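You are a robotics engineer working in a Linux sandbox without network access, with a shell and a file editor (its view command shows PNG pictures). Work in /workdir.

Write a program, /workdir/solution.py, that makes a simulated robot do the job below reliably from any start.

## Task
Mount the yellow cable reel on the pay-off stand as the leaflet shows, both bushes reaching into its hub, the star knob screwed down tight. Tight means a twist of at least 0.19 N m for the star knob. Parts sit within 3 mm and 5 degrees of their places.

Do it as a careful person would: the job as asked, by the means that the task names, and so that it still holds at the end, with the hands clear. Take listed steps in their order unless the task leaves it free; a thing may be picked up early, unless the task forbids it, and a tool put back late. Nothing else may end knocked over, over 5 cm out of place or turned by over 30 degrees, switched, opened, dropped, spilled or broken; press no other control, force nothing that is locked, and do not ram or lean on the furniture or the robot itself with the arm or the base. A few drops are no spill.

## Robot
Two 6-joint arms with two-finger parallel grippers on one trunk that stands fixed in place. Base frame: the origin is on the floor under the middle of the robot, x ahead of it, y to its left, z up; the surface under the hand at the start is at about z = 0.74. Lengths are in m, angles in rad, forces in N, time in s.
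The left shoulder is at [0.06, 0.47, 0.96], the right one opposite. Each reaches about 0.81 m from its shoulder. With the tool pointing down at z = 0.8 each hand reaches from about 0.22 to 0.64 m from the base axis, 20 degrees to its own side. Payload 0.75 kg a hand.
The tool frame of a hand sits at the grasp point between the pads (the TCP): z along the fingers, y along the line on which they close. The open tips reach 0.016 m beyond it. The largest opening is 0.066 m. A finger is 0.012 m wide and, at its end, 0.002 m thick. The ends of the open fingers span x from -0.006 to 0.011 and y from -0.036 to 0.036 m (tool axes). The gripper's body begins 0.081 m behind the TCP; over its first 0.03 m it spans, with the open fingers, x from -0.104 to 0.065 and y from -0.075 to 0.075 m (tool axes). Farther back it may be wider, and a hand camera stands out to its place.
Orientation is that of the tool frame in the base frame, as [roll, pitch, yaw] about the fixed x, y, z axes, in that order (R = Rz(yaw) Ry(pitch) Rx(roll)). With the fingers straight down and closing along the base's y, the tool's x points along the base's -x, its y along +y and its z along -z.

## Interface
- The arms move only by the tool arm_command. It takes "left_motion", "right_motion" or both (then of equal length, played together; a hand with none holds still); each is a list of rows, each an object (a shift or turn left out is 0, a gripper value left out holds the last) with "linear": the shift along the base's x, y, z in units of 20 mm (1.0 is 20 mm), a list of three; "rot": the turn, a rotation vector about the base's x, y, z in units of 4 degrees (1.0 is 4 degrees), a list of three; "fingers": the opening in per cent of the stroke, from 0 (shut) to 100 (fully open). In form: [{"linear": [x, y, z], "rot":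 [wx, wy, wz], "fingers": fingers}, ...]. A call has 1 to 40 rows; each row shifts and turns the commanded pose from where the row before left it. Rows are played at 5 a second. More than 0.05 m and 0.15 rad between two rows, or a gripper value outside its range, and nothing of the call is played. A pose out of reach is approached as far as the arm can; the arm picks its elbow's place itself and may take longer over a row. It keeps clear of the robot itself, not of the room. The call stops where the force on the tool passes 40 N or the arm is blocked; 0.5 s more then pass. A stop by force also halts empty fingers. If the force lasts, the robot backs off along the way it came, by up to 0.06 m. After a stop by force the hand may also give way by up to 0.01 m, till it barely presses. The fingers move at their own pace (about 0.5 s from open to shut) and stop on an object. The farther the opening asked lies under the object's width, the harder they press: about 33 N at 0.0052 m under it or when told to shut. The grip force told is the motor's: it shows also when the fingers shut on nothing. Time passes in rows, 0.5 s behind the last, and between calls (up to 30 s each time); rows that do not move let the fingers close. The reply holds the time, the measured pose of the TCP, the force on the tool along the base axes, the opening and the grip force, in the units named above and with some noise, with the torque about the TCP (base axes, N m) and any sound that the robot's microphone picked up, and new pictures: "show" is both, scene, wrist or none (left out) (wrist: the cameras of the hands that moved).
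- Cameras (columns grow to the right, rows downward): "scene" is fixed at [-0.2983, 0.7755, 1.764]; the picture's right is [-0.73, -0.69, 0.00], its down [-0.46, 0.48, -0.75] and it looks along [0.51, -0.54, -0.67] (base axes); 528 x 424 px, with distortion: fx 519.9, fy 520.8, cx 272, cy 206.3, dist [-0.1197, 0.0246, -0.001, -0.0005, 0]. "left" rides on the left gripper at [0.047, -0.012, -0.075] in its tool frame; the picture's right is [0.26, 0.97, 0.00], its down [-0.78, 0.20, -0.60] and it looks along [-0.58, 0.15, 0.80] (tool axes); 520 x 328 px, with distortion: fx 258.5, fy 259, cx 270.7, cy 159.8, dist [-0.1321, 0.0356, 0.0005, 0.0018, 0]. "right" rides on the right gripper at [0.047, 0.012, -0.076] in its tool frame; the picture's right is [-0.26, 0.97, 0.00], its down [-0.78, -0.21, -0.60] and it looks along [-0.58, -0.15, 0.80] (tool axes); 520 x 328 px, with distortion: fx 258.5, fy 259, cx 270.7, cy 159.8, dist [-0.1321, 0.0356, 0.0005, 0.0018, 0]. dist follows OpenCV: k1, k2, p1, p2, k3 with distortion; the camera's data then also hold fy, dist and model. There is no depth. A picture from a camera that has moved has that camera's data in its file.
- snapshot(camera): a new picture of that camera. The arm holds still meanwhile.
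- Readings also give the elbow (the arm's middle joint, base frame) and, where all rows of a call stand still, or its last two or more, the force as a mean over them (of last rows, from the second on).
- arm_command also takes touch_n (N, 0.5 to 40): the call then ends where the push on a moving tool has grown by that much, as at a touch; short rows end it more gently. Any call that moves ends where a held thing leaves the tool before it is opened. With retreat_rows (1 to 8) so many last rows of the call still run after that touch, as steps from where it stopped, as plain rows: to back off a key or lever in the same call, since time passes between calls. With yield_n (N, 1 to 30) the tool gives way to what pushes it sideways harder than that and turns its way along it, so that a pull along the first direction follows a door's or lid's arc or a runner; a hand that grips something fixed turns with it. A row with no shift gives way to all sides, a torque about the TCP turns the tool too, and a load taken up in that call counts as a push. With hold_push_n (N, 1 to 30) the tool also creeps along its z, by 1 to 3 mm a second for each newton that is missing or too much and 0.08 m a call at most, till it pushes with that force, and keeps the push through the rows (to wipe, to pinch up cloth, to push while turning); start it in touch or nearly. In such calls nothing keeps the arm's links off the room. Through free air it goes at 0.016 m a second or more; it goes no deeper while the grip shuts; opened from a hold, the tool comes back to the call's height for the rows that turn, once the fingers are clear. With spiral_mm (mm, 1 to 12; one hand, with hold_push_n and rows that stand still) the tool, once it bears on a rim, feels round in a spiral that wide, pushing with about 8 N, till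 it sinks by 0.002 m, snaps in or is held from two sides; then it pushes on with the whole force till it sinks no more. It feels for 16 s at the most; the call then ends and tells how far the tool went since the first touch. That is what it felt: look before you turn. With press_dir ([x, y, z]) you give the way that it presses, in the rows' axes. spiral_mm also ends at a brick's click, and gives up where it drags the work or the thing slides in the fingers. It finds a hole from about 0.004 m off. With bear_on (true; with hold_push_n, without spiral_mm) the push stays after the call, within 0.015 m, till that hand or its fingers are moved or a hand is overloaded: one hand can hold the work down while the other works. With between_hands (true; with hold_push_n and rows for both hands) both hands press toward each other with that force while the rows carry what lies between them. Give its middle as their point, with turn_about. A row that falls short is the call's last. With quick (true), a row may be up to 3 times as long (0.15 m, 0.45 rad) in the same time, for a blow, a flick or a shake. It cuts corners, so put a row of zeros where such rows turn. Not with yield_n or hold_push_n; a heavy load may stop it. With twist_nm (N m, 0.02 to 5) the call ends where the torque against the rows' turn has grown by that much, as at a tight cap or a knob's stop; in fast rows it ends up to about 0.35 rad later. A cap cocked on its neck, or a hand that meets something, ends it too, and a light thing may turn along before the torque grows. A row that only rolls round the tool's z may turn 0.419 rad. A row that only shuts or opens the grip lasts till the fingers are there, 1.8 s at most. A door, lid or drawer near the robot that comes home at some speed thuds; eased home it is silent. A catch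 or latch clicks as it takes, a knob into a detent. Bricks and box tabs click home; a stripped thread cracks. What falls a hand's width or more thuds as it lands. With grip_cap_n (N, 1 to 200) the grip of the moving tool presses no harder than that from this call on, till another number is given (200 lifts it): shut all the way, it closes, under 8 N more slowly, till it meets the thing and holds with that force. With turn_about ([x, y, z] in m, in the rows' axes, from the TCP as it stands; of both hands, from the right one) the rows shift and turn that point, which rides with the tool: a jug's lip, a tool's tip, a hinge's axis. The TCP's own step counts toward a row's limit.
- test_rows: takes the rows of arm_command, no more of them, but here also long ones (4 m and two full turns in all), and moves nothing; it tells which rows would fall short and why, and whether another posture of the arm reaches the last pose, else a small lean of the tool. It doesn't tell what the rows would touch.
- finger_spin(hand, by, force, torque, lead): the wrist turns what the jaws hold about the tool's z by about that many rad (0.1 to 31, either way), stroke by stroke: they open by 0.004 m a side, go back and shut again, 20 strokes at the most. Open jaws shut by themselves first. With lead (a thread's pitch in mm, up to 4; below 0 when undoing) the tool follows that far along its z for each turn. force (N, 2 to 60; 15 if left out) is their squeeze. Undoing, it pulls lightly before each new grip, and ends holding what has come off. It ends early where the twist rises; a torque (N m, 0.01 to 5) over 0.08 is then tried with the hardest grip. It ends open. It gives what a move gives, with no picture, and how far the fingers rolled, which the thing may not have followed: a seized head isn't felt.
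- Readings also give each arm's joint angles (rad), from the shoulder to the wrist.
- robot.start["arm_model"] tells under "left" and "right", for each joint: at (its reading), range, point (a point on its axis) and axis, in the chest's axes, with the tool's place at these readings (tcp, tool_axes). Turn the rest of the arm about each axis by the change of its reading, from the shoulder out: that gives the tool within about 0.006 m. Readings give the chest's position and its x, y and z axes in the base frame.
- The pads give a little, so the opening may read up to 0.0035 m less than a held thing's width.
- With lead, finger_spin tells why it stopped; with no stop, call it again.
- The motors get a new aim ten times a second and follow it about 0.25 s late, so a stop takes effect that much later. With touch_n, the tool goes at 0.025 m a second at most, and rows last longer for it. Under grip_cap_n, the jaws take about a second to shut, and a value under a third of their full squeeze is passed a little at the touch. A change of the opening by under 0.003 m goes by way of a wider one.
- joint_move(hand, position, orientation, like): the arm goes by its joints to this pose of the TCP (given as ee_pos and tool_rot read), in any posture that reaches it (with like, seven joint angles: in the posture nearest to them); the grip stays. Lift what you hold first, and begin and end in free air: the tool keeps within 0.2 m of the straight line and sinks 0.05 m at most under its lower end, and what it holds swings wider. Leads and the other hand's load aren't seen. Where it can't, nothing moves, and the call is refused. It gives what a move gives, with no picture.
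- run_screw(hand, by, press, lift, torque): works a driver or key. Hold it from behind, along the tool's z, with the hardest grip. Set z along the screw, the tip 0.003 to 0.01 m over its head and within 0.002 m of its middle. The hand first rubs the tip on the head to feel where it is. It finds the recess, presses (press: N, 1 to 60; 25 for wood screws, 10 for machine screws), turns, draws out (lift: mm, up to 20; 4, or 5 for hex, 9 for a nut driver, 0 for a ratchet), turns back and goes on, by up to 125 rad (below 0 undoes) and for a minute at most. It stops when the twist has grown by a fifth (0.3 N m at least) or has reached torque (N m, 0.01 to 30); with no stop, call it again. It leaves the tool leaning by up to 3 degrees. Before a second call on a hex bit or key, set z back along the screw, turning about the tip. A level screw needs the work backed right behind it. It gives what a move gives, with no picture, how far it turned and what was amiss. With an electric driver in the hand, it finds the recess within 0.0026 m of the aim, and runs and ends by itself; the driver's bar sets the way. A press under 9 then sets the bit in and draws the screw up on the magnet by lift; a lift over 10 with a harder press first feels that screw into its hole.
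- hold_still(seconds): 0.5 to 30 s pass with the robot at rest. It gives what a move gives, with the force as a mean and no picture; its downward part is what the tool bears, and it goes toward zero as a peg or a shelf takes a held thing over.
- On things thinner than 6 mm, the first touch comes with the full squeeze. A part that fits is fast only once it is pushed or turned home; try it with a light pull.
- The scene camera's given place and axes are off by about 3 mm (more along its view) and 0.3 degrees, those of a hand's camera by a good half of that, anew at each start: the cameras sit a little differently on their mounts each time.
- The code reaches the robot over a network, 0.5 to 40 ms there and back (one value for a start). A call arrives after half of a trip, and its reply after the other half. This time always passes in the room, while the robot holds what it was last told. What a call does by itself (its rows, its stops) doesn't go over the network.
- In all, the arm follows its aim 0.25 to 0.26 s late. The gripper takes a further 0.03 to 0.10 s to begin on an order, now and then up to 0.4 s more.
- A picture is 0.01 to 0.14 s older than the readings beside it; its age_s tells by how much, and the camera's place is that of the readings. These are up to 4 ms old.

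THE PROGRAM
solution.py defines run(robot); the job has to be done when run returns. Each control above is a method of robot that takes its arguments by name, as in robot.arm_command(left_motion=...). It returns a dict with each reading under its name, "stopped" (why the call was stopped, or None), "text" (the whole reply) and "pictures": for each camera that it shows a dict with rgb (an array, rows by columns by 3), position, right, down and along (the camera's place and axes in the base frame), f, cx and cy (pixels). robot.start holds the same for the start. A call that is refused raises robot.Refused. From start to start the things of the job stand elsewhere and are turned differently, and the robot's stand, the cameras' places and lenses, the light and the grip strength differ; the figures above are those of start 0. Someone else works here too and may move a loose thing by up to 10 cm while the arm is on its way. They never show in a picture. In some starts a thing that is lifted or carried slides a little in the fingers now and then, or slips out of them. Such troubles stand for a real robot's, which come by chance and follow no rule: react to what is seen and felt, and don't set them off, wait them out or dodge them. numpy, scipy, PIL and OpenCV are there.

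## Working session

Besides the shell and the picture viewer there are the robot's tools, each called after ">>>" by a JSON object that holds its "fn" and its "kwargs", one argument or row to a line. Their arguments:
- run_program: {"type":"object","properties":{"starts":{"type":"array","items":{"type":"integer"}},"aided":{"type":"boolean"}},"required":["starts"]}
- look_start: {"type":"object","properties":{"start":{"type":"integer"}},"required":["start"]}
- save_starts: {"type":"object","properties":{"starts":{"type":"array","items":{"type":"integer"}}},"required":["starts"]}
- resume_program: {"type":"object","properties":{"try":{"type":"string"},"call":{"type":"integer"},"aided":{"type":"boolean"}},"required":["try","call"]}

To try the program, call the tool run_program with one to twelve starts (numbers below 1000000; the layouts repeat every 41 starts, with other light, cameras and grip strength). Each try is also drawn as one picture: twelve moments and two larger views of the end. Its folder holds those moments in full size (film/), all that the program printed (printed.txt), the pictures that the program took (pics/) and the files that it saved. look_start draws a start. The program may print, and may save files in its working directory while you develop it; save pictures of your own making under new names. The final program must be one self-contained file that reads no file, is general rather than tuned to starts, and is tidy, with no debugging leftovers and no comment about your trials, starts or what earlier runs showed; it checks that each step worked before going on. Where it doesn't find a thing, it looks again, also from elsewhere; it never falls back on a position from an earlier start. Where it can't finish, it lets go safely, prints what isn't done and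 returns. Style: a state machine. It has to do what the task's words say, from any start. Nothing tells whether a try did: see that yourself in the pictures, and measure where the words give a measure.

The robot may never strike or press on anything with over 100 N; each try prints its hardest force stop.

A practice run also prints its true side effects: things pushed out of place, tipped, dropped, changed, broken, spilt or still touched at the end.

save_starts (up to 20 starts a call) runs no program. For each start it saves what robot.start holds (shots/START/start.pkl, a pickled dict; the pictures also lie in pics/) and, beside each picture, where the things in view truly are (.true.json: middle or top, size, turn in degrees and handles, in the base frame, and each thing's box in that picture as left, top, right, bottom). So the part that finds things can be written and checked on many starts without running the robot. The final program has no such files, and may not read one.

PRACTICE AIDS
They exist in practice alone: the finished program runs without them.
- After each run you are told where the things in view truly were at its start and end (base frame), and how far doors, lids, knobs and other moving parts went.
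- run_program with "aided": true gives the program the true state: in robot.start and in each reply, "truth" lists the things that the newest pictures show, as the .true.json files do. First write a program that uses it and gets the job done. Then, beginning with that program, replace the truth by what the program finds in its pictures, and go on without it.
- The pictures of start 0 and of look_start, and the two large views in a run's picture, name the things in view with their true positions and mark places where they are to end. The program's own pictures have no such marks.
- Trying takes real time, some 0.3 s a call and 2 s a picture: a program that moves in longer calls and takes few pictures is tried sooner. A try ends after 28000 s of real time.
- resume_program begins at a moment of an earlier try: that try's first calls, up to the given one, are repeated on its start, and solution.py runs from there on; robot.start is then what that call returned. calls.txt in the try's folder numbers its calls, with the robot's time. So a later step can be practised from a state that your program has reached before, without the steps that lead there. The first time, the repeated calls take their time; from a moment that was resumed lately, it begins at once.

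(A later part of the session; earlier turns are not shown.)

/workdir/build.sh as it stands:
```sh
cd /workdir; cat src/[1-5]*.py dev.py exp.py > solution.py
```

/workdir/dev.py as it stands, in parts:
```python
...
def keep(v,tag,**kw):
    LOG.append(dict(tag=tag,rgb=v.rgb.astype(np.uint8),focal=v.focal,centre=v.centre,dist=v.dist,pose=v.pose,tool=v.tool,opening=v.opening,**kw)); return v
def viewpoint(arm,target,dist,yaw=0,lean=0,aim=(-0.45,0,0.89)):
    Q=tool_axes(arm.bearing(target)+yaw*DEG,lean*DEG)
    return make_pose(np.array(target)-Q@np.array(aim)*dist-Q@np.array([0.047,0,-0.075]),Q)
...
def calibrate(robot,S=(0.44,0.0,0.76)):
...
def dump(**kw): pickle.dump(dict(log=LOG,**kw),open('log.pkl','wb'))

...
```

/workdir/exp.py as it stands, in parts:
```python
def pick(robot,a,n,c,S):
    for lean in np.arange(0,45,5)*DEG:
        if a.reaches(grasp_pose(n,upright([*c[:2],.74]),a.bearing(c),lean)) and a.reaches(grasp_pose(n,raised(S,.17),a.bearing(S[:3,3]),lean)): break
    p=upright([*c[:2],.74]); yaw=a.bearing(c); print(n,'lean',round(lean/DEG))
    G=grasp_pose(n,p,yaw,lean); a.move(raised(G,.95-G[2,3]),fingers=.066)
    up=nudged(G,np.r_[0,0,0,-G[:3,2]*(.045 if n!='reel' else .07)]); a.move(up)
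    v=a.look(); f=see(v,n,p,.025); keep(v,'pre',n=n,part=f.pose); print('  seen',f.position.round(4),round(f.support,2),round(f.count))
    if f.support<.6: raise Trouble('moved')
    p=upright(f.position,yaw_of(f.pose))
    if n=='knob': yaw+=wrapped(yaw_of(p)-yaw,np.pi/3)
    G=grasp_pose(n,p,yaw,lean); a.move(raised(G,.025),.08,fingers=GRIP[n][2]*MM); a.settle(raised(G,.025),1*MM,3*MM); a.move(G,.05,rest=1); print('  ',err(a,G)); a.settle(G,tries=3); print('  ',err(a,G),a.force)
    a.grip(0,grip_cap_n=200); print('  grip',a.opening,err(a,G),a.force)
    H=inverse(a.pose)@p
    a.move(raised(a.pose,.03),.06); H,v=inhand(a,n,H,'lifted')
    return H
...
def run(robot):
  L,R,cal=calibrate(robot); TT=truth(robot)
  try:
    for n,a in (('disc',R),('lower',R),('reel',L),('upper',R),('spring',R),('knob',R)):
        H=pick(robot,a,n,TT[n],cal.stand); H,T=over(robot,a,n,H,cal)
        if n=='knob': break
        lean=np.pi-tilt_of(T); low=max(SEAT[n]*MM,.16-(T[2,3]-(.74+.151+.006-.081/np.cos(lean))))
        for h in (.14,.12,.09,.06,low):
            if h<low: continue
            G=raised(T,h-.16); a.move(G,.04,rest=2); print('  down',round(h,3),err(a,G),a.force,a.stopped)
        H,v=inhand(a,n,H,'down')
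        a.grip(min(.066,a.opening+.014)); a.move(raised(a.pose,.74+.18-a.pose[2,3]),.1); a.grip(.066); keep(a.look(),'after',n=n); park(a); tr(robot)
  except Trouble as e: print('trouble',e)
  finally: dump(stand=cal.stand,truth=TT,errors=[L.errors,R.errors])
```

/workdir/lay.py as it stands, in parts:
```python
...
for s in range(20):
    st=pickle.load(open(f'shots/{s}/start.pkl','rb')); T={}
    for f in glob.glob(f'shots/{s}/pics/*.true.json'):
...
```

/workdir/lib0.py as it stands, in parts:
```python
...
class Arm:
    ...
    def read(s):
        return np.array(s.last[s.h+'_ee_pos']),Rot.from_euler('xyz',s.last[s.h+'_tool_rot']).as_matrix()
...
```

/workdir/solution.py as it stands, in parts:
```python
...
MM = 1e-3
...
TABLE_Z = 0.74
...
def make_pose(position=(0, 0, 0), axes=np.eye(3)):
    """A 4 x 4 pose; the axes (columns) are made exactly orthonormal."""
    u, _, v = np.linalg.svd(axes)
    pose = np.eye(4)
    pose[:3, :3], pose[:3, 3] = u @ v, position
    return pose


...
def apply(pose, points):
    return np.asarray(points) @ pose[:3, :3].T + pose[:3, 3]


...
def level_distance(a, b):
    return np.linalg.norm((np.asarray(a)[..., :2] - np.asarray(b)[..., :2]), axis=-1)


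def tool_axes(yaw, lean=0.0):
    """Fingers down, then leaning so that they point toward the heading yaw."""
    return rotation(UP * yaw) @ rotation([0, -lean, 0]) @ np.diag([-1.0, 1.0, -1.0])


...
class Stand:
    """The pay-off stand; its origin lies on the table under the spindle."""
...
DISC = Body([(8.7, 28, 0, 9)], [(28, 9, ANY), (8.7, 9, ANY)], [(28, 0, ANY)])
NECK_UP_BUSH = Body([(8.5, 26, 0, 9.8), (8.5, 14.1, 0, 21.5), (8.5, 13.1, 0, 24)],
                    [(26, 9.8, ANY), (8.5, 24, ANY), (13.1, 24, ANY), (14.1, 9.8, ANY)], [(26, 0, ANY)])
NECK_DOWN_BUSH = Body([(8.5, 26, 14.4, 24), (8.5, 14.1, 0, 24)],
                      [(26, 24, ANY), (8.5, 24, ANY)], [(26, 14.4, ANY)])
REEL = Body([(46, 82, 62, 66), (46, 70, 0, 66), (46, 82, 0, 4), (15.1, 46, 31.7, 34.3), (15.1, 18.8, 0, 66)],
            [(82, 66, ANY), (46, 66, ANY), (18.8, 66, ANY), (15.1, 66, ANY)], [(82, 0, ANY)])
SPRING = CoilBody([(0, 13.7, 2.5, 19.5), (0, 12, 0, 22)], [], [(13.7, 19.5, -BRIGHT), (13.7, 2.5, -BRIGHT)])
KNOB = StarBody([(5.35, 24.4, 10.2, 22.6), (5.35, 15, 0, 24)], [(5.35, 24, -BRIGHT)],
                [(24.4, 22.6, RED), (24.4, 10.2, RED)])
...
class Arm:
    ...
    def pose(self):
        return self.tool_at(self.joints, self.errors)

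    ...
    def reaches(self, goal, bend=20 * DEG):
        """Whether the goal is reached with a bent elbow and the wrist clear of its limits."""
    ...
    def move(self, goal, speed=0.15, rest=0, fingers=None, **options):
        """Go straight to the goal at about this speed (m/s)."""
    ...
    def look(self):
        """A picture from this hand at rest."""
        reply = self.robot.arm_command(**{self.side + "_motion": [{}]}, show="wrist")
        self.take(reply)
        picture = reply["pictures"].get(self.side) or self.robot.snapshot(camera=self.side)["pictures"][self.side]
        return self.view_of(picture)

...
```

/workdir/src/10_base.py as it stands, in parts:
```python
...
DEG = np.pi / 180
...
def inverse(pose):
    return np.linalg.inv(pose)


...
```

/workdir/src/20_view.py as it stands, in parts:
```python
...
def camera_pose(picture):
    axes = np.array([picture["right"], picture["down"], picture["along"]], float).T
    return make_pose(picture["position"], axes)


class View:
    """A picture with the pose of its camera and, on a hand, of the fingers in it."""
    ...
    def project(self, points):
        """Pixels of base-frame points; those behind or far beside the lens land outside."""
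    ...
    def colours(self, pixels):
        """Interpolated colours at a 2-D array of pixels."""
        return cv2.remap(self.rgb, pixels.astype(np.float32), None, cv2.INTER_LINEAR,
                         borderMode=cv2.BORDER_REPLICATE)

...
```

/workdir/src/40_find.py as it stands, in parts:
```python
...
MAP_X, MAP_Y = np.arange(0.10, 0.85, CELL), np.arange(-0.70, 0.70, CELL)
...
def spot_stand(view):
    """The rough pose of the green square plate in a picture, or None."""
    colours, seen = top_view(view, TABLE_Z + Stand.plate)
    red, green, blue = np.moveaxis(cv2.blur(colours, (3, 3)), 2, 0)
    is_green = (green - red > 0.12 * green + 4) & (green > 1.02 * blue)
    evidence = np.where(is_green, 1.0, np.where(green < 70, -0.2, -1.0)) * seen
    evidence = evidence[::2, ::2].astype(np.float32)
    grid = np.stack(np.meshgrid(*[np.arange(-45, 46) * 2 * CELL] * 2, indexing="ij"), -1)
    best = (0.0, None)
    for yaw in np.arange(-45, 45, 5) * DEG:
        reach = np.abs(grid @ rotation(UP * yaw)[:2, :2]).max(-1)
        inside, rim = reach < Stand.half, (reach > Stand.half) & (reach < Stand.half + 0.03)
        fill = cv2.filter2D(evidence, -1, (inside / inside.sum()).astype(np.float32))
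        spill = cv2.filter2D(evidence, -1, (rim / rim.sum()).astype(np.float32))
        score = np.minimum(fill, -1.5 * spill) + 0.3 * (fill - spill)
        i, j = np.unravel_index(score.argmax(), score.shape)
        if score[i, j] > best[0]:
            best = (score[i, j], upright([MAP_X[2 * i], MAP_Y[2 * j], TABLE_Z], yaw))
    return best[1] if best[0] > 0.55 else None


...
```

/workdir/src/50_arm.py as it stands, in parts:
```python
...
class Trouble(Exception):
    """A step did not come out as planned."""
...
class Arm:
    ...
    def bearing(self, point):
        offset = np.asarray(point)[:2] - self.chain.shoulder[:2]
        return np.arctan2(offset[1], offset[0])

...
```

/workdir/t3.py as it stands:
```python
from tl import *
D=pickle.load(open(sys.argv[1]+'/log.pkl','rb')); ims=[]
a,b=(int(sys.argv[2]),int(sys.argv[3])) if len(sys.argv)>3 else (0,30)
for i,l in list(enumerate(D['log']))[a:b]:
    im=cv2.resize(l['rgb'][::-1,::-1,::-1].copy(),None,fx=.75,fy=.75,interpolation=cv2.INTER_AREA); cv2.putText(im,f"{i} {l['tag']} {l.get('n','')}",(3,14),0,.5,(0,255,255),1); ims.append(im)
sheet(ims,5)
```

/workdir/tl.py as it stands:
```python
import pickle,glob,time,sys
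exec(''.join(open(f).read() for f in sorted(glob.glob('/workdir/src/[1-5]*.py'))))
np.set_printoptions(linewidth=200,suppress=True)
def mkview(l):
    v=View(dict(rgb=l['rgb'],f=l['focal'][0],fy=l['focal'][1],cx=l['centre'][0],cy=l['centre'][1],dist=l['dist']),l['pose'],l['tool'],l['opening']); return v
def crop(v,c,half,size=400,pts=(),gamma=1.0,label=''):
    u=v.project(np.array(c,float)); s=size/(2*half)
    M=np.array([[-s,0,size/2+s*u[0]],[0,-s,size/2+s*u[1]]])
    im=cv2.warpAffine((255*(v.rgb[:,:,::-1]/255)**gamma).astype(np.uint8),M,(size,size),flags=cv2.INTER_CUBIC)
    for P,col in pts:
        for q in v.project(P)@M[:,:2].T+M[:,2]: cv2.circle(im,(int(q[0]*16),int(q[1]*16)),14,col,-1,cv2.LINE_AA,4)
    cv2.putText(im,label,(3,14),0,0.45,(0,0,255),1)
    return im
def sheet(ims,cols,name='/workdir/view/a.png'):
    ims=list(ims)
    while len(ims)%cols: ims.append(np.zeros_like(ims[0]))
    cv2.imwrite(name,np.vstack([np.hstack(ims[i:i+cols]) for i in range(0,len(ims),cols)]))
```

View /workdir/view/a.png

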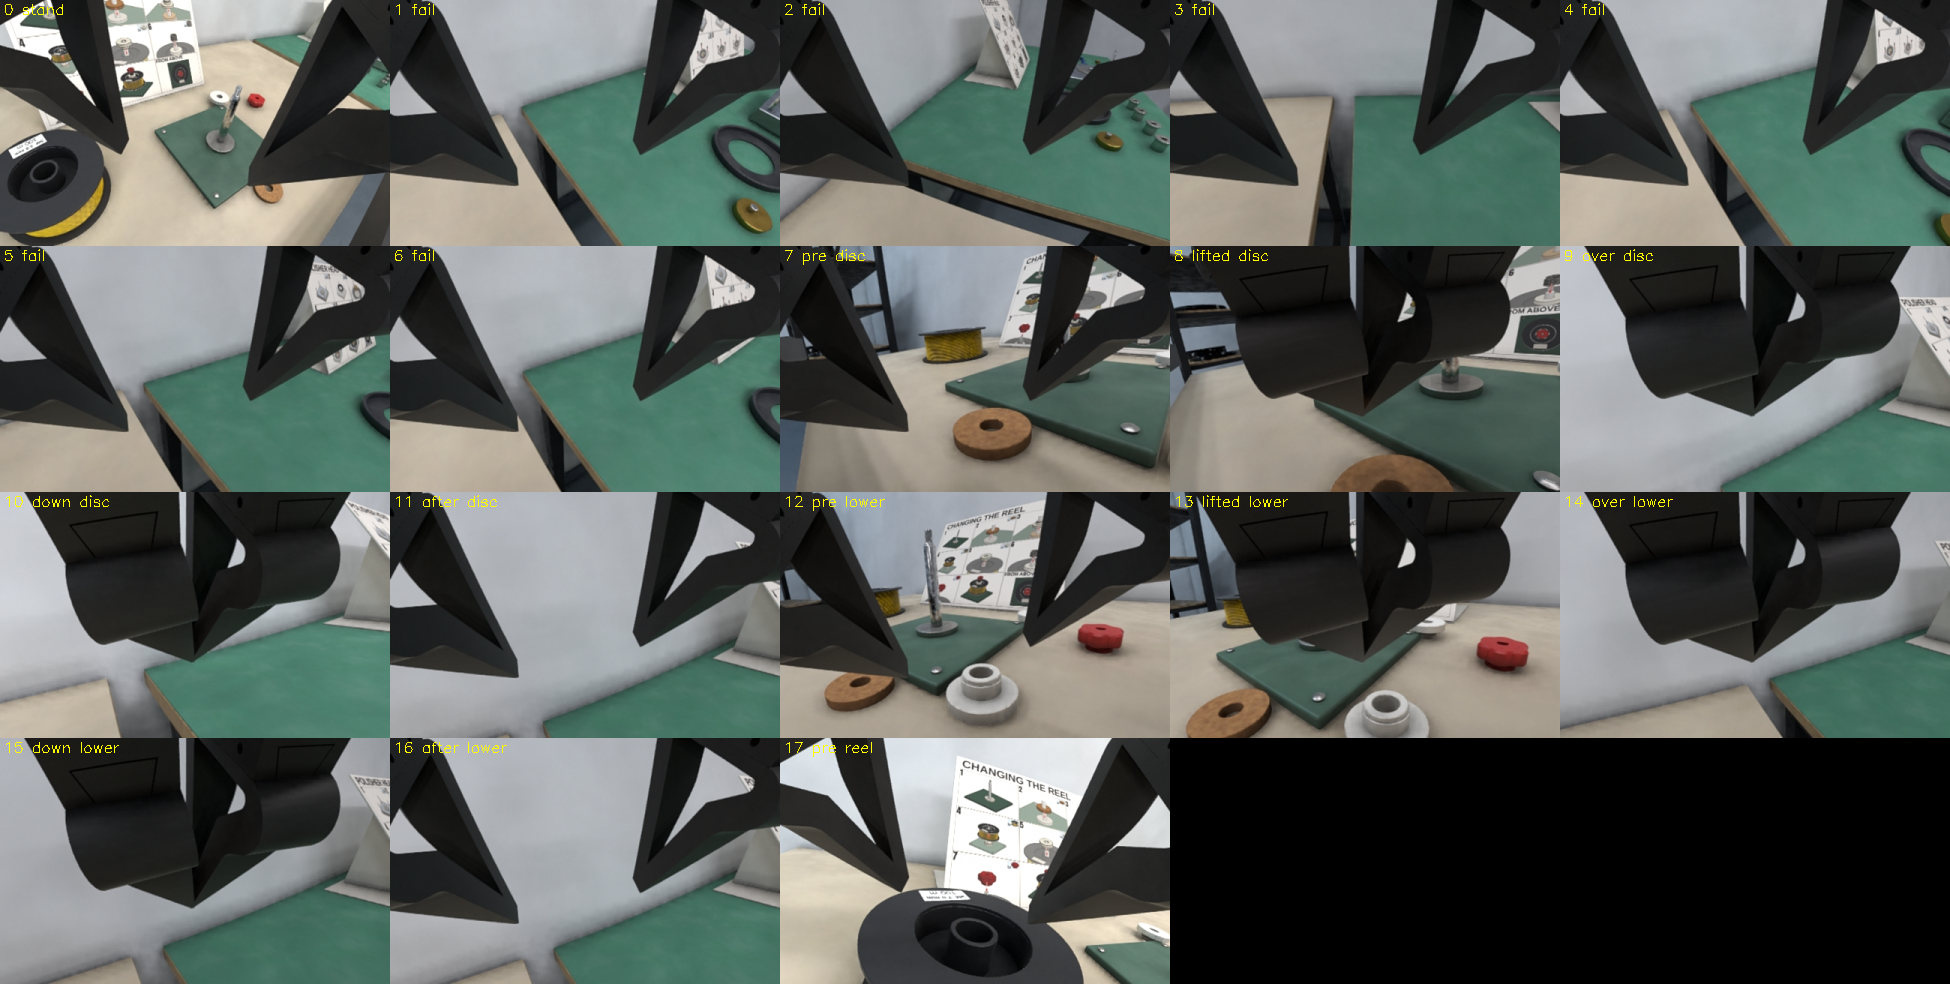

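```bash
cd /workdir && sed -n 18,75p runs/009_start16/calls.txt | cut -c1-330
```

```text
18 36.2 s arm_command
19 38.0 s arm_command
20 38.8 s arm_command
21 40.0 s arm_command
22 41.0 s arm_command
23 41.9 s arm_command
24 42.9 s arm_command
25 44.2 s arm_command
26 45.4 s arm_command
27 46.5 s arm_command
28 47.7 s arm_command
29 49.3 s arm_command
30 50.4 s arm_command
31 51.2 s arm_command
32 52.7 s arm_command
33 58.5 s arm_command
34 59.3 s arm_command
35 60.0 s arm_command
36 61.0 s arm_command
37 62.1 s arm_command
38 63.0 s arm_command
39 64.0 s arm_command
40 64.9 s arm_command
41 65.8 s arm_command
42 66.8 s arm_command
43 67.8 s arm_command
44 68.7 s arm_command
45 70.5 s arm_command
46 71.2 s arm_command
47 74.0 s arm_command
48 74.9 s arm_command
49 75.7 s arm_command
50 77.0 s arm_command
51 78.6 s arm_command
52 80.1 s arm_command
53 80.9 s arm_command
54 82.7 s arm_command
55 82.7 s snapshot
56 86.6 s arm_command
57 88.3 s arm_command
58 89.1 s arm_command
59 90.5 s arm_command
60 91.4 s arm_command
61 92.2 s arm_command
62 92.9 s arm_command
63 93.7 s arm_command
64 94.4 s arm_command
65 95.2 s arm_command
66 95.9 s arm_command
67 96.6 s arm_command
68 97.4 s arm_command
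69 98.2 s arm_command
70 98.9 s arm_command
71 99.7 s arm_command
72 101.0 s arm_command
73 102.1 s arm_command
74 102.9 s arm_command
75 104.6 s arm_command
```

View /workdir/runs/009_start16/film.png

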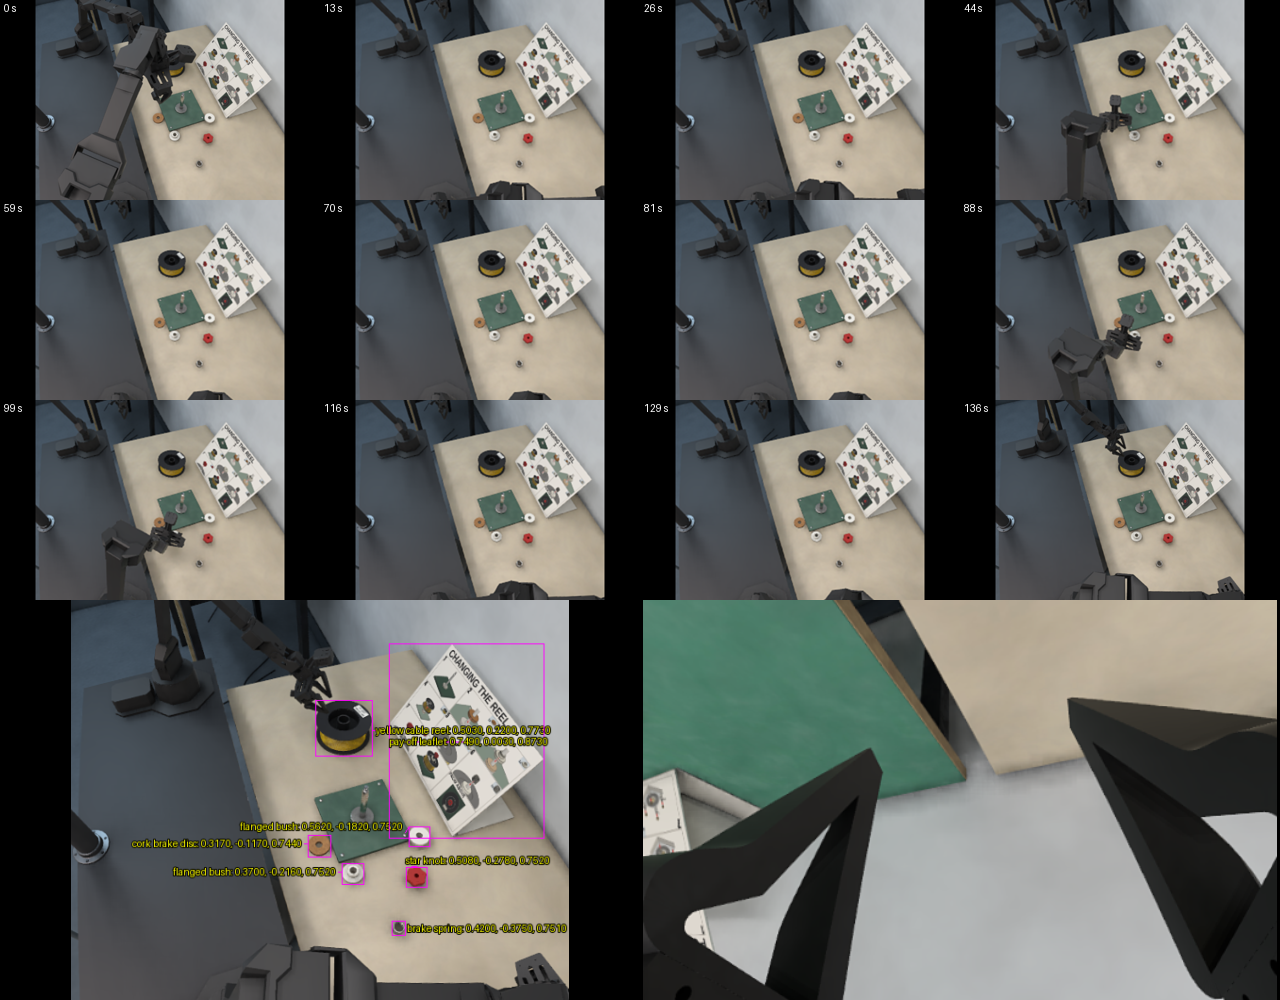

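```bash
cd /workdir && python - <<'E'
s=open('src/40_find.py').read()
s=s.replace('''        i, j = np.unravel_index(score.argmax(), score.shape)
''','''        score[:, np.abs(MAP_Y[::2]) > 0.4] = 0
        i, j = np.unravel_index(score.argmax(), score.shape)
''')
open('src/40_find.py','w').write(s)
s=open('dev.py').read()
s+='''
class Spy:
    def __init__(s,r): s.r=r; s.start=r.start; s.Refused=r.Refused; s.n=0; s.f=open('replies.txt','w')
    def __getattr__(s,k):
        def call(**kw):
            x=getattr(s.r,k)(**kw); s.n+=1
            opts={a:(len(b) if 'motion' in a else b) for a,b in kw.items()}
            s.f.write(f'--- {s.n} {k} {opts}\\n'+'\\n'.join(l for l in x.get('text','').split('\\n') if not l.startswith(('chest','truth')))[:1800]+'\\n'); s.f.flush()
            if x.get('stopped'): print('   [stop %d] %s'%(s.n,x['stopped']))
            extra={a:b for a,b in x.items() if not a.startswith(('left_','right_','chest')) and a not in('t','stopped','text','pictures','truth')}
            if extra: print('   [%d]'%s.n,extra)
            return x
        return call
'''
open('dev.py','w').write(s)
s=open('exp.py').read()
s=s.replace("  L,R,cal=calibrate(robot)","  robot=Spy(robot); L,R,cal=calibrate(robot)")
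s=s.replace("    H=inverse(a.pose)@p\n","    if a.opening<.01: raise Trouble('empty')\n    H=inverse(a.pose)@p\n")
s=s.replace("yaw=a.bearing(c); print","yaw=a.bearing(c)+(40*DEG if n=='disc' else 0); print")
open('exp.py','w').write(s)
E
sh build.sh
```

```text
(no output)
```

>>> {"fn": "run_program", "kwargs": {
  "starts": [16],
  "aided": true
}}

```text
start 16: the program ran to its end; ended at 61 s after 36 calls; force stops 2, the hardest at 47 N; side effects: none; picture: runs/010_start16/film.png
truly, at the start (base frame, m): cork brake disc middle [0.318, -0.091, 0.744], turned 145.0 degrees; flanged bush middle [0.364, -0.21, 0.752], turned 118.0 degrees; yellow cable reel middle [0.503, 0.22, 0.773], turned 104.0 degrees; flanged bush middle [0.562, -0.182, 0.752], turned -67.0 degrees; brake spring middle [0.42, -0.375, 0.751], turned 136.0 degrees; star knob middle [0.508, -0.278, 0.752], turned -96.0 degrees
truly, at the end (base frame, m): cork brake disc middle [0.318, -0.091, 0.744], turned 145.0 degrees; flanged bush middle [0.364, -0.21, 0.752], turned 118.0 degrees; yellow cable reel middle [0.503, 0.22, 0.773], turned 104.0 degrees; flanged bush middle [0.562, -0.182, 0.752], turned -67.0 degrees; brake spring middle [0.42, -0.375, 0.751], turned 136.0 degrees; star knob middle [0.508, -0.278, 0.752], turned -96.0 degrees; pay-off leaflet middle [0.749, 0.003, 0.873], turned -91.0 degrees
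f": [2.967, -2.967]}
r -15 0.95 153 [-0.07  0.01  0.15] [0.9 0.1 1.2] [ 0.7  0.2  0.5 -4.9  0.3 -2.5] [ 0.449  -0.0885]
   [23] {"right joints allow a turn about the tool's z of": [2.967, -3.142]}
   [24] {"right joints allow a turn about the tool's z of": [2.967, -3.142]}
r 25 0.82 136 [ 0.06 -0.03 -0.03] [ 0.6  0.5 -0.2] [ 0.7  0.2  0.6 -4.9  0.2 -2.5] [ 0.4489 -0.0884]
   [25] {"right joints allow a turn about the tool's z of": [2.967, -2.967]}
   [26] {"right joints allow a turn about the tool's z of": [2.967, -2.967]}
r 0 0.94 132 [ 0.16 -0.15  0.04] [-1.  -0.7  0.1] [ 0.7  0.2  0.6 -4.9  0.3 -2.5] [ 0.4489 -0.0886]
   [27] {"right joints allow a turn about the tool's z of": [2.967, -2.967]}
disc lean 0
   [28] {"right joints allow a turn about the tool's z of": [3.665, -2.269]}
   [29] {"right joints allow a turn about the tool's z of": [3.665, -2.269]}
   [30] {"right joints allow a turn about the tool's z of": [3.665, -2.269]}
  seen [ 0.3194 -0.0974  0.7392] 0.97 98
   [31] {"right joints allow a turn about the tool's z of": [3.665, -2.269]}
   [32] {"right joints allow a turn about the tool's z of": [3.665, -2.269]}
   rot [ 0.27 -0.27 -1.84] pos [ 1.5  1.  10.7]
   [stop 33] stopped in row 3 (right hand): the force on the tool passed its limit at 46 N (the readings are from after the stop); the commanded pose is now the measured one
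   [33] {"right joints allow a turn about the tool's z of": [3.665, -2.443], 'stops so far': '1, the hardest at 46 N', 'stopped in row 3 (right hand)': 'the force on the tool passed its limit at 46 N (the readings are from after the stop); the commanded pose is now the measured one'}
   [34] {"right joints allow a turn about the tool's z of": [3.665, -2.269], 'stops so far': '1, the hardest at 46 N'}
   [stop 35] stopped in row 3 (right hand): the force on the tool passed its limit at 47 N (the readings are from after the stop); the commanded pose is now the measured one
   [35] {"right joints allow a turn about the tool's z of": [3.665, -2.443], 'stops so far': '2, the hardest at 47 N', 'stopped in row 3 (right hand)': 'the force on the tool passed its limit at 47 N (the readings are from after the stop); the commanded pose is now the measured one'}
   rot [ 0.27 -0.48 -1.43] pos [ 0.6  0.7 11. ] [-2.8 -3.1  5.2]
   [36] {"right joints allow a turn about the tool's z of": [3.665, -2.443], 'stops so far': '2, the hardest at 47 N'}
  grip 0.0 rot [ 0.56 -0.48 -1.7 ] pos [ 1.5  1.2 11.1] [-1.1 -1.  -0.1]
trouble empty
```

```bash
cd /workdir && grep -v "joints allow" runs/010_start16/printed.txt | head -16; grep -A22 -e '--- 3[23] ' runs/010_start16/replies.txt | cut -c1-250; python t3.py runs/010_start16
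```

```text
l 10 0.88 151 [ 3.12 -2.02 -0.52] [ 10.5 -12.  -15.7] [-0.  -0.6 -0.4  3.5 -0.2  0.3] [ 0.4422 -0.089 ]
l 10 0.83 155 [ 0.28  0.85 -0.49] [-2.1  0.4  6.7] [-0.   0.1 -0.1  3.2 -2.2  0. ] [ 0.4479 -0.0922]
l 10 0.87 168 [-0.82  0.47 -0.31] [-3.3  0.4 -0.7] [-0.  -0.1  0.4  3.  -2.1 -0.5] [ 0.4457 -0.0904]
l 5 0.89 134 [-0.47 -0.47 -0.04] [-0.8  0.4 -0.1] [-0.  -0.   0.5  3.  -2.2 -0.7] [ 0.4454 -0.0902]
l 25 0.84 138 [-0.21 -0.58  0.03] [-0.5  0.7 -1.8] [-0.   0.   0.1  3.  -2.  -0.6] [ 0.4459 -0.0906]
l 10 0.84 128 [-0.35 -0.24 -0.12] [-0.7  0.5  0.3] [-0.   0.1  0.2  2.9 -2.  -0.7] [ 0.4457 -0.0904]
r 10 0.9 159 [ 4.66  2.19 -0.2 ] [-1.1  0.   3.7] [ 0.9 -0.3  0.  -4.7  1.7 -2.1] [ 0.4452 -0.0901]
r 0 0.9 172 [0.08 0.77 0.06] [-1.9 -0.8  3.7] [ 0.7  0.5 -0.3 -5.2  0.7 -2.6] [ 0.4508 -0.0867]
r 0 0.89 149 [-0.1  -0.26  0.05] [-1.3 -3.  -0.5] [ 0.8 -0.1  0.9 -5.   0.2 -2.2] [ 0.4473 -0.0893]
r -15 0.95 153 [-0.07  0.01  0.15] [0.9 0.1 1.2] [ 0.7  0.2  0.5 -4.9  0.3 -2.5] [ 0.449  -0.0885]
r 25 0.82 136 [ 0.06 -0.03 -0.03] [ 0.6  0.5 -0.2] [ 0.7  0.2  0.6 -4.9  0.2 -2.5] [ 0.4489 -0.0884]
r 0 0.94 132 [ 0.16 -0.15  0.04] [-1.  -0.7  0.1] [ 0.7  0.2  0.6 -4.9  0.3 -2.5] [ 0.4489 -0.0886]
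disc lean 0
  seen [ 0.3194 -0.0974  0.7392] 0.97 98
   rot [ 0.27 -0.27 -1.84] pos [ 1.5  1.  10.7]
   [stop 33] stopped in row 3 (right hand): the force on the tool passed its limit at 46 N (the readings are from after the stop); the commanded pose is now the measured one
--- 32 arm_command {'right_motion': 4}
t: 56.6
left_ee_pos: [0.2914, 0.4815, 1.009]
left_tool_rot: [3.082, -0.019, -3.136]
left_ft_force: [1.1, -0.8, 0.7]
left_torque: [-0.02, 0.01, 0.0]
left_gripper_width: 0.0663
left_finger_force: 0.1
left_joint angles: [0.0, -0.393, 0.0, 2.136, -0.059, 1.419, 0.014]
left_elbow: [-0.003, 0.4706, 1.2593]
right_ee_pos: [0.3179, -0.0839, 0.7699]
right_tool_rot: [3.103, 0.056, -1.615]
right_ft_force: [-14.0, -16.3, 25.8]
right_torque: [-0.42, -0.55, -0.34]
right_gripper_width: 0.064
right_finger_force: 0.1
right_joint angles: [0.955, 0.653, 0.0, 1.618, 0.082, 0.848, -0.628]
right_elbow: [0.1939, -0.2819, 1.1627]
right joints allow a turn about the tool's z of: [3.665, -2.269]
--- 33 arm_command {'right_motion': 3}
t: 57.6
left_ee_pos: [0.2915, 0.4815, 1.009]
left_tool_rot: [3.082, -0.019, -3.136]
left_ft_force: [1.3, 0.1, 1.0]
left_torque: [-0.03, 0.18, -0.02]
left_gripper_width: 0.0663
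left_finger_force: 0.1
left_joint angles: [0.0, -0.393, 0.0, 2.136, -0.059, 1.419, 0.014]
left_elbow: [-0.003, 0.4706, 1.2593]
right_ee_pos: [0.3171, -0.0838, 0.7701]
right_tool_rot: [3.105, 0.051, -1.62]
right_ft_force: [-3.5, -3.2, 4.6]
right_torque: [0.07, -0.24, -0.09]
right_gripper_width: 0.0652
right_finger_force: 0.1
right_joint angles: [0.958, 0.651, 0.0, 1.618, 0.077, 0.85, -0.614]
right_elbow: [0.1932, -0.2829, 1.1607]
right joints allow a turn about the tool's z of: [3.665, -2.443]
stops so far: 1, the hardest at 46 N
stopped in row 3 (right hand): the force on the tool passed its limit at 46 N (the readings are from after the stop); the commanded pose is now the measured one
--- 34 arm_command {'right_motion': 3}
t: 58.8
```

View /workdir/view/a.png

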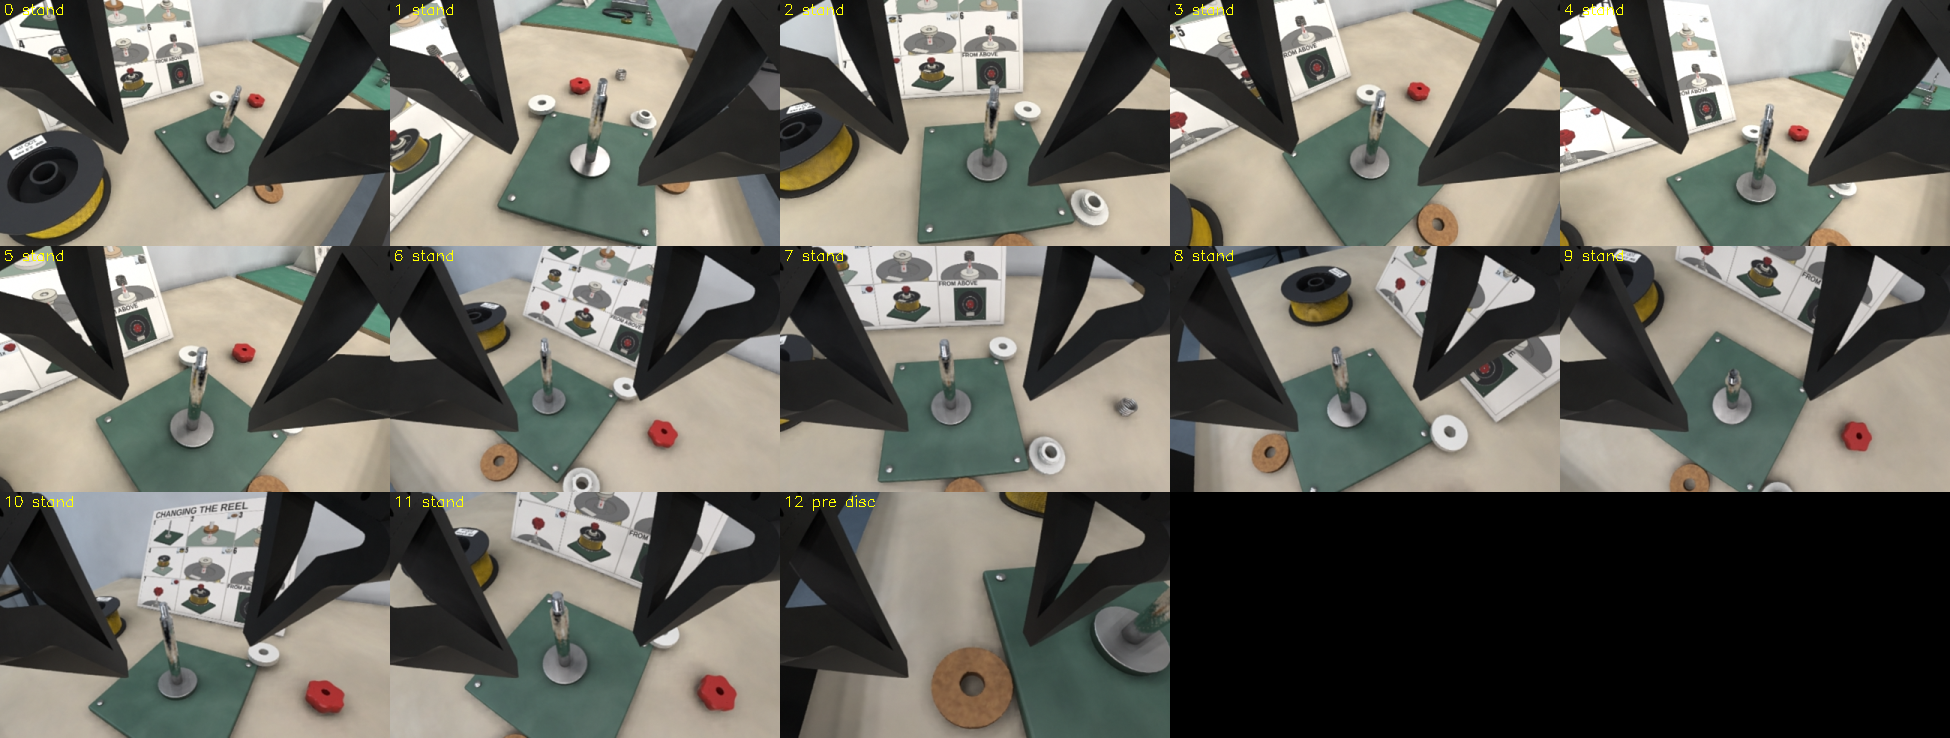

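```bash
cd /workdir && cat > t5.py <<'E'
from tl import *
LAY=pickle.load(open('lay.pkl','rb')); ims=[]
for s in range(20):
    st=pickle.load(open(f'shots/{s}/start.pkl','rb')); p=st['pictures']['scene']; v=View(p,camera_pose(p))
    x,y=np.meshgrid(np.arange(1.0,.05,-.0028),np.arange(.7,-.7,-.0028),indexing='ij')
    im=v.colours(v.project(np.stack([x,y,x*0+.74],-1)))[:,:,::-1].astype(np.uint8).copy()
    for k in (.2,.4,.6,.8): cv2.line(im,(0,int((1-k)/.0028)),(500,int((1-k)/.0028)),(255,0,255),1)
    for k in (-.4,0,.4): cv2.line(im,(int((.7-k)/.0028),0),(int((.7-k)/.0028),400),(255,0,255),1)
    cv2.putText(im,str(s),(3,20),0,.7,(0,0,255),2); ims.append(im)
sheet(ims,4)
E
python t5.py
```

```text
(no output)
```

View /workdir/view/a.png

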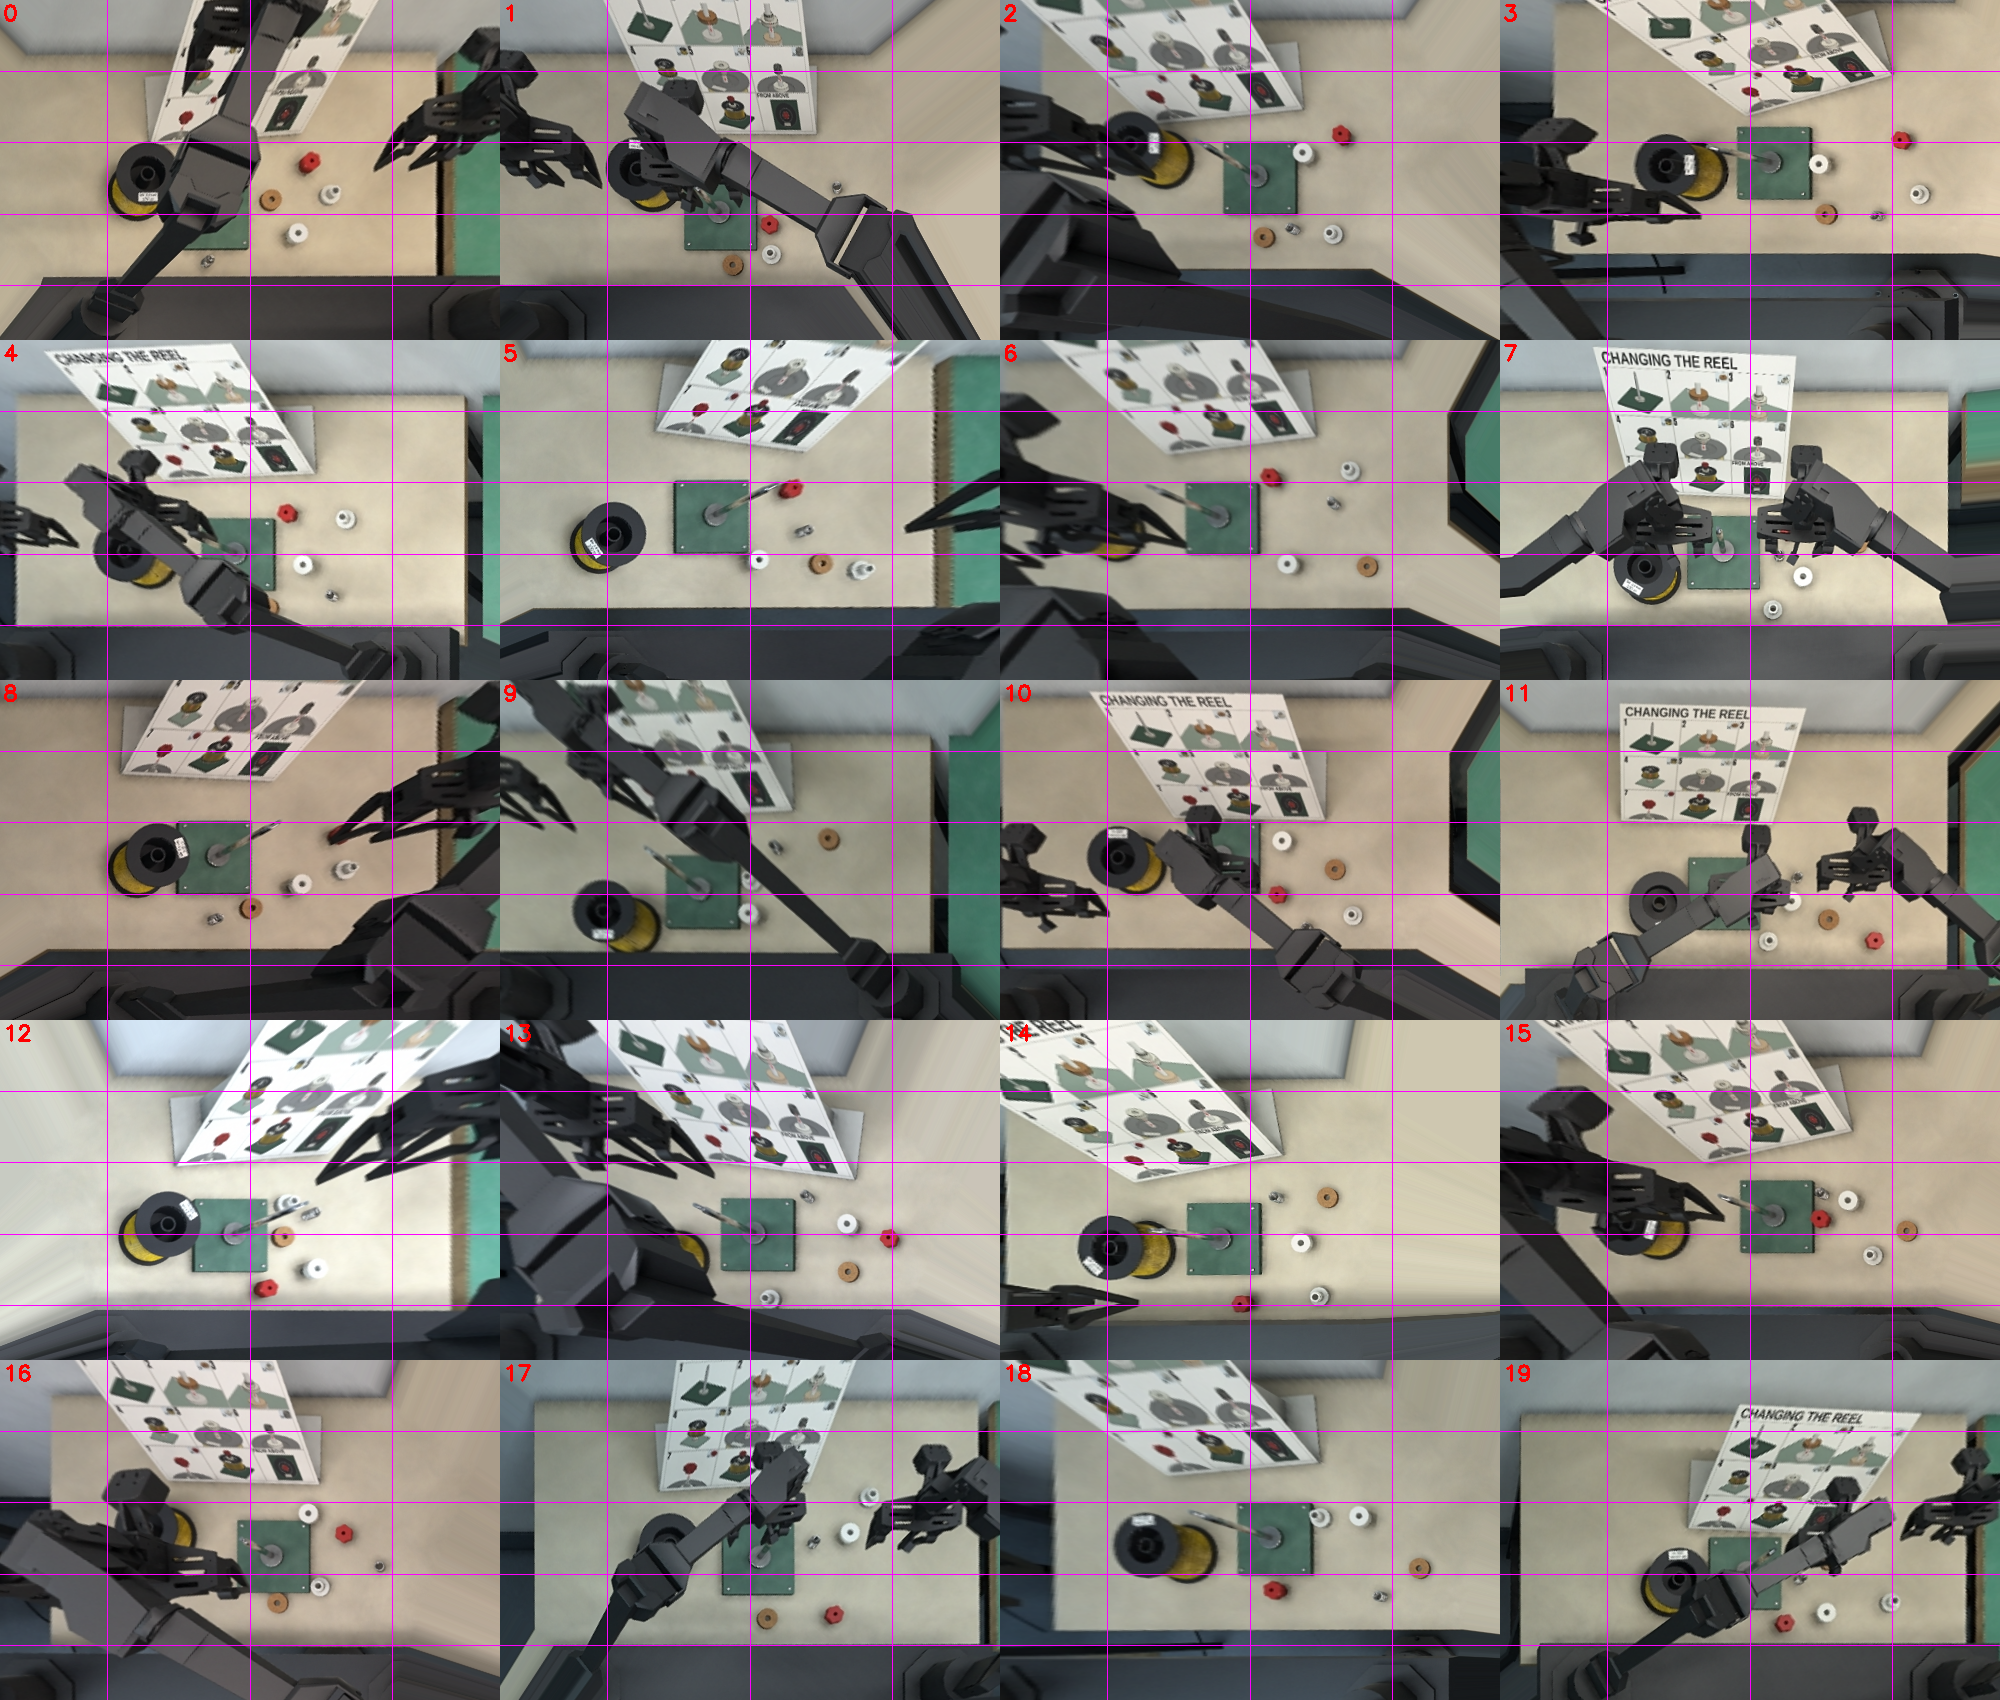

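```bash
cd /workdir && cat > src/60_plan.py <<'E'


# ---------------------------------------------------------------- the parts and the room round them

class Part:
    """A part, how it is gripped and where it belongs; lengths are given in mm.

    depth: how far behind their tips the fingers meet it; low: their lowest corner above its
    underside; width: what they grip; opening: how wide they come; seat: its mounted underside.
    """

    def __init__(self, name, body, depth, low, width, opening, seat):
        self.name, self.body = name, body
        self.depth, self.low, self.width, self.opening, self.seat = (
            np.array([depth, low, width, opening, seat]) * MM)
        self.pose, self.mounted = None, False

    def grasp(self, place, yaw, lean):
        """The tool's pose that grips the part when its underside is at this place."""
        axes = tool_axes(yaw, lean)
        position = place - axes @ [3.7 * MM, 0, FINGER_TIP - self.depth]
        position[2] = place[2] + self.low - (axes @ [8.4 * MM, 0, FINGER_TIP])[2]
        return make_pose(position, axes)


def make_parts():
    """The parts in the leaflet's order."""
    return [Part("cork disc", DISC, 4, 1.5, 56, 66, 20),
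            Part("lower bush", NECK_UP_BUSH, 6, 11.5, 28, 46, 29),
            Part("reel", REEL, 10, 46, 37.6, 52, 39),
            Part("upper bush", NECK_DOWN_BUSH, 6, 12, 52, 66, 91),
            Part("spring", SPRING, 8, 6, 27, 46, 115),
            Part("star knob", KNOB, 8, 9, 42, 62, 137)]


FINGER_TIP = 16 * MM
# The gripper's rail, motor and two camera housings: lowest and highest corners in the tool frame.
HAND_BOXES = np.array([[(-35, -75, -111), (35, 75, -81)], [(-35, -35, -200), (40, 35, -111)],
                       [(-108, -26, -145), (-35, 26, -90)], [(30, -32, -100), (66, 32, -62)]]) * MM


def box_surface(low, high, spacing=12 * MM):
    ticks = [np.linspace(a, b, int((b - a) / spacing) + 2) for a, b in zip(low, high)]
    grid = np.stack(np.meshgrid(*ticks), -1).reshape(-1, 3)
    return grid[np.any(np.isclose(grid, low) | np.isclose(grid, high), 1)]


HAND_BODY = np.vstack([box_surface(*box) for box in HAND_BOXES])


def finger_points(opening):
    """Points on both fingers in the tool frame."""
    points = []
    for back in np.array([0, 4, 8, 14, 22, 32, 44, 56, 70, 81]) * MM:
        taper = min(back, 50 * MM)
        for x in np.linspace(-1 * MM - 0.3 * taper, 8.5 * MM + 0.3 * taper, 3):
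            for y in (opening / 2, opening / 2 + 2.8 * MM + 0.41 * taper):
                points += [(x, y, FINGER_TIP - back), (x, -y, FINGER_TIP - back)]
    return np.array(points)


def outside(*excesses):
    """Distance from a convex solid, given how far a point lies beyond its square sets of faces."""
    excess = np.array(excesses)
    return np.linalg.norm(np.maximum(excess, 0), axis=0) + np.minimum(excess.max(0), 0)


class Room:
    """What stands on the table, as far as it is known."""

    def __init__(self, calibration, parts):
        self.calibration, self.parts, self.leaflet = calibration, parts, None

    @property
    def stand(self):
        return self.calibration.stand

    def distance(self, points, spare=()):
        """How far points are from everything on the table but the spared things."""
        x, y, z = np.moveaxis(apply(inverse(self.stand), points), -1, 0)
        gaps = [outside(np.abs(x) - Stand.half, np.abs(y) - Stand.half, z - Stand.plate),
                outside(np.hypot(x, y) - 30 * MM, z - Stand.collar),
                outside(np.hypot(x, y) - 8 * MM, z - Stand.top)]
        for part in self.parts:
            if part.pose is not None and part not in spare:
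                top = part.pose[2, 3] + part.body.height
                gaps.append(outside(level_distance(points, part.pose[:3, 3]) - part.body.radius,
                                    points[..., 2] - top))
        if self.leaflet is not None:
            gaps.append(Leaflet.distance(apply(inverse(self.leaflet), points)))
        return np.min(gaps, 0)

    def clearance(self, tool, opening, spare=()):
        """The hand's gap to its surroundings; its body is given more room than its fingers."""
        body, fingers = apply(tool, HAND_BODY), apply(tool, finger_points(opening))
        return min(self.distance(body, spare).min() - 4 * MM, body[:, 2].min() - TABLE_Z - 4 * MM,
                   self.distance(fingers, spare).min())
E
cat > exp.py <<'E'
def run(robot):
  robot=Spy(robot); L,R,cal=calibrate(robot)
  R.move(make_pose([.36,-.05,.95],tool_axes(0)))
  for yaw in (0,45,90):
    R.move(make_pose([.36,-.05,.95],tool_axes(yaw*DEG)))
    for l,d in ((45,.27),(65,.25)):
        P=viewpoint(L,R.pose[:3,3]+[0,0,.085],d,0,l)
        if not L.reaches(P): print('skip',P); continue
        L.move(P); keep(L.look(),'hand',other=R.pose)
  dump(stand=cal.stand)
E
python - <<'E'
s=open('/workdir/dev.py').read()
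s=s.replace("if not a.startswith(('left_','right_','chest'))","if not a.startswith(('left','right','chest','stop'))")
open('/workdir/dev.py','w').write(s)
E
echo 'cat src/[1-6]*.py dev.py exp.py > solution.py' > build.sh; sed -i 's/\[1-5\]/[1-6]/' tl.py; sh build.sh
```

```text
(no output)
```

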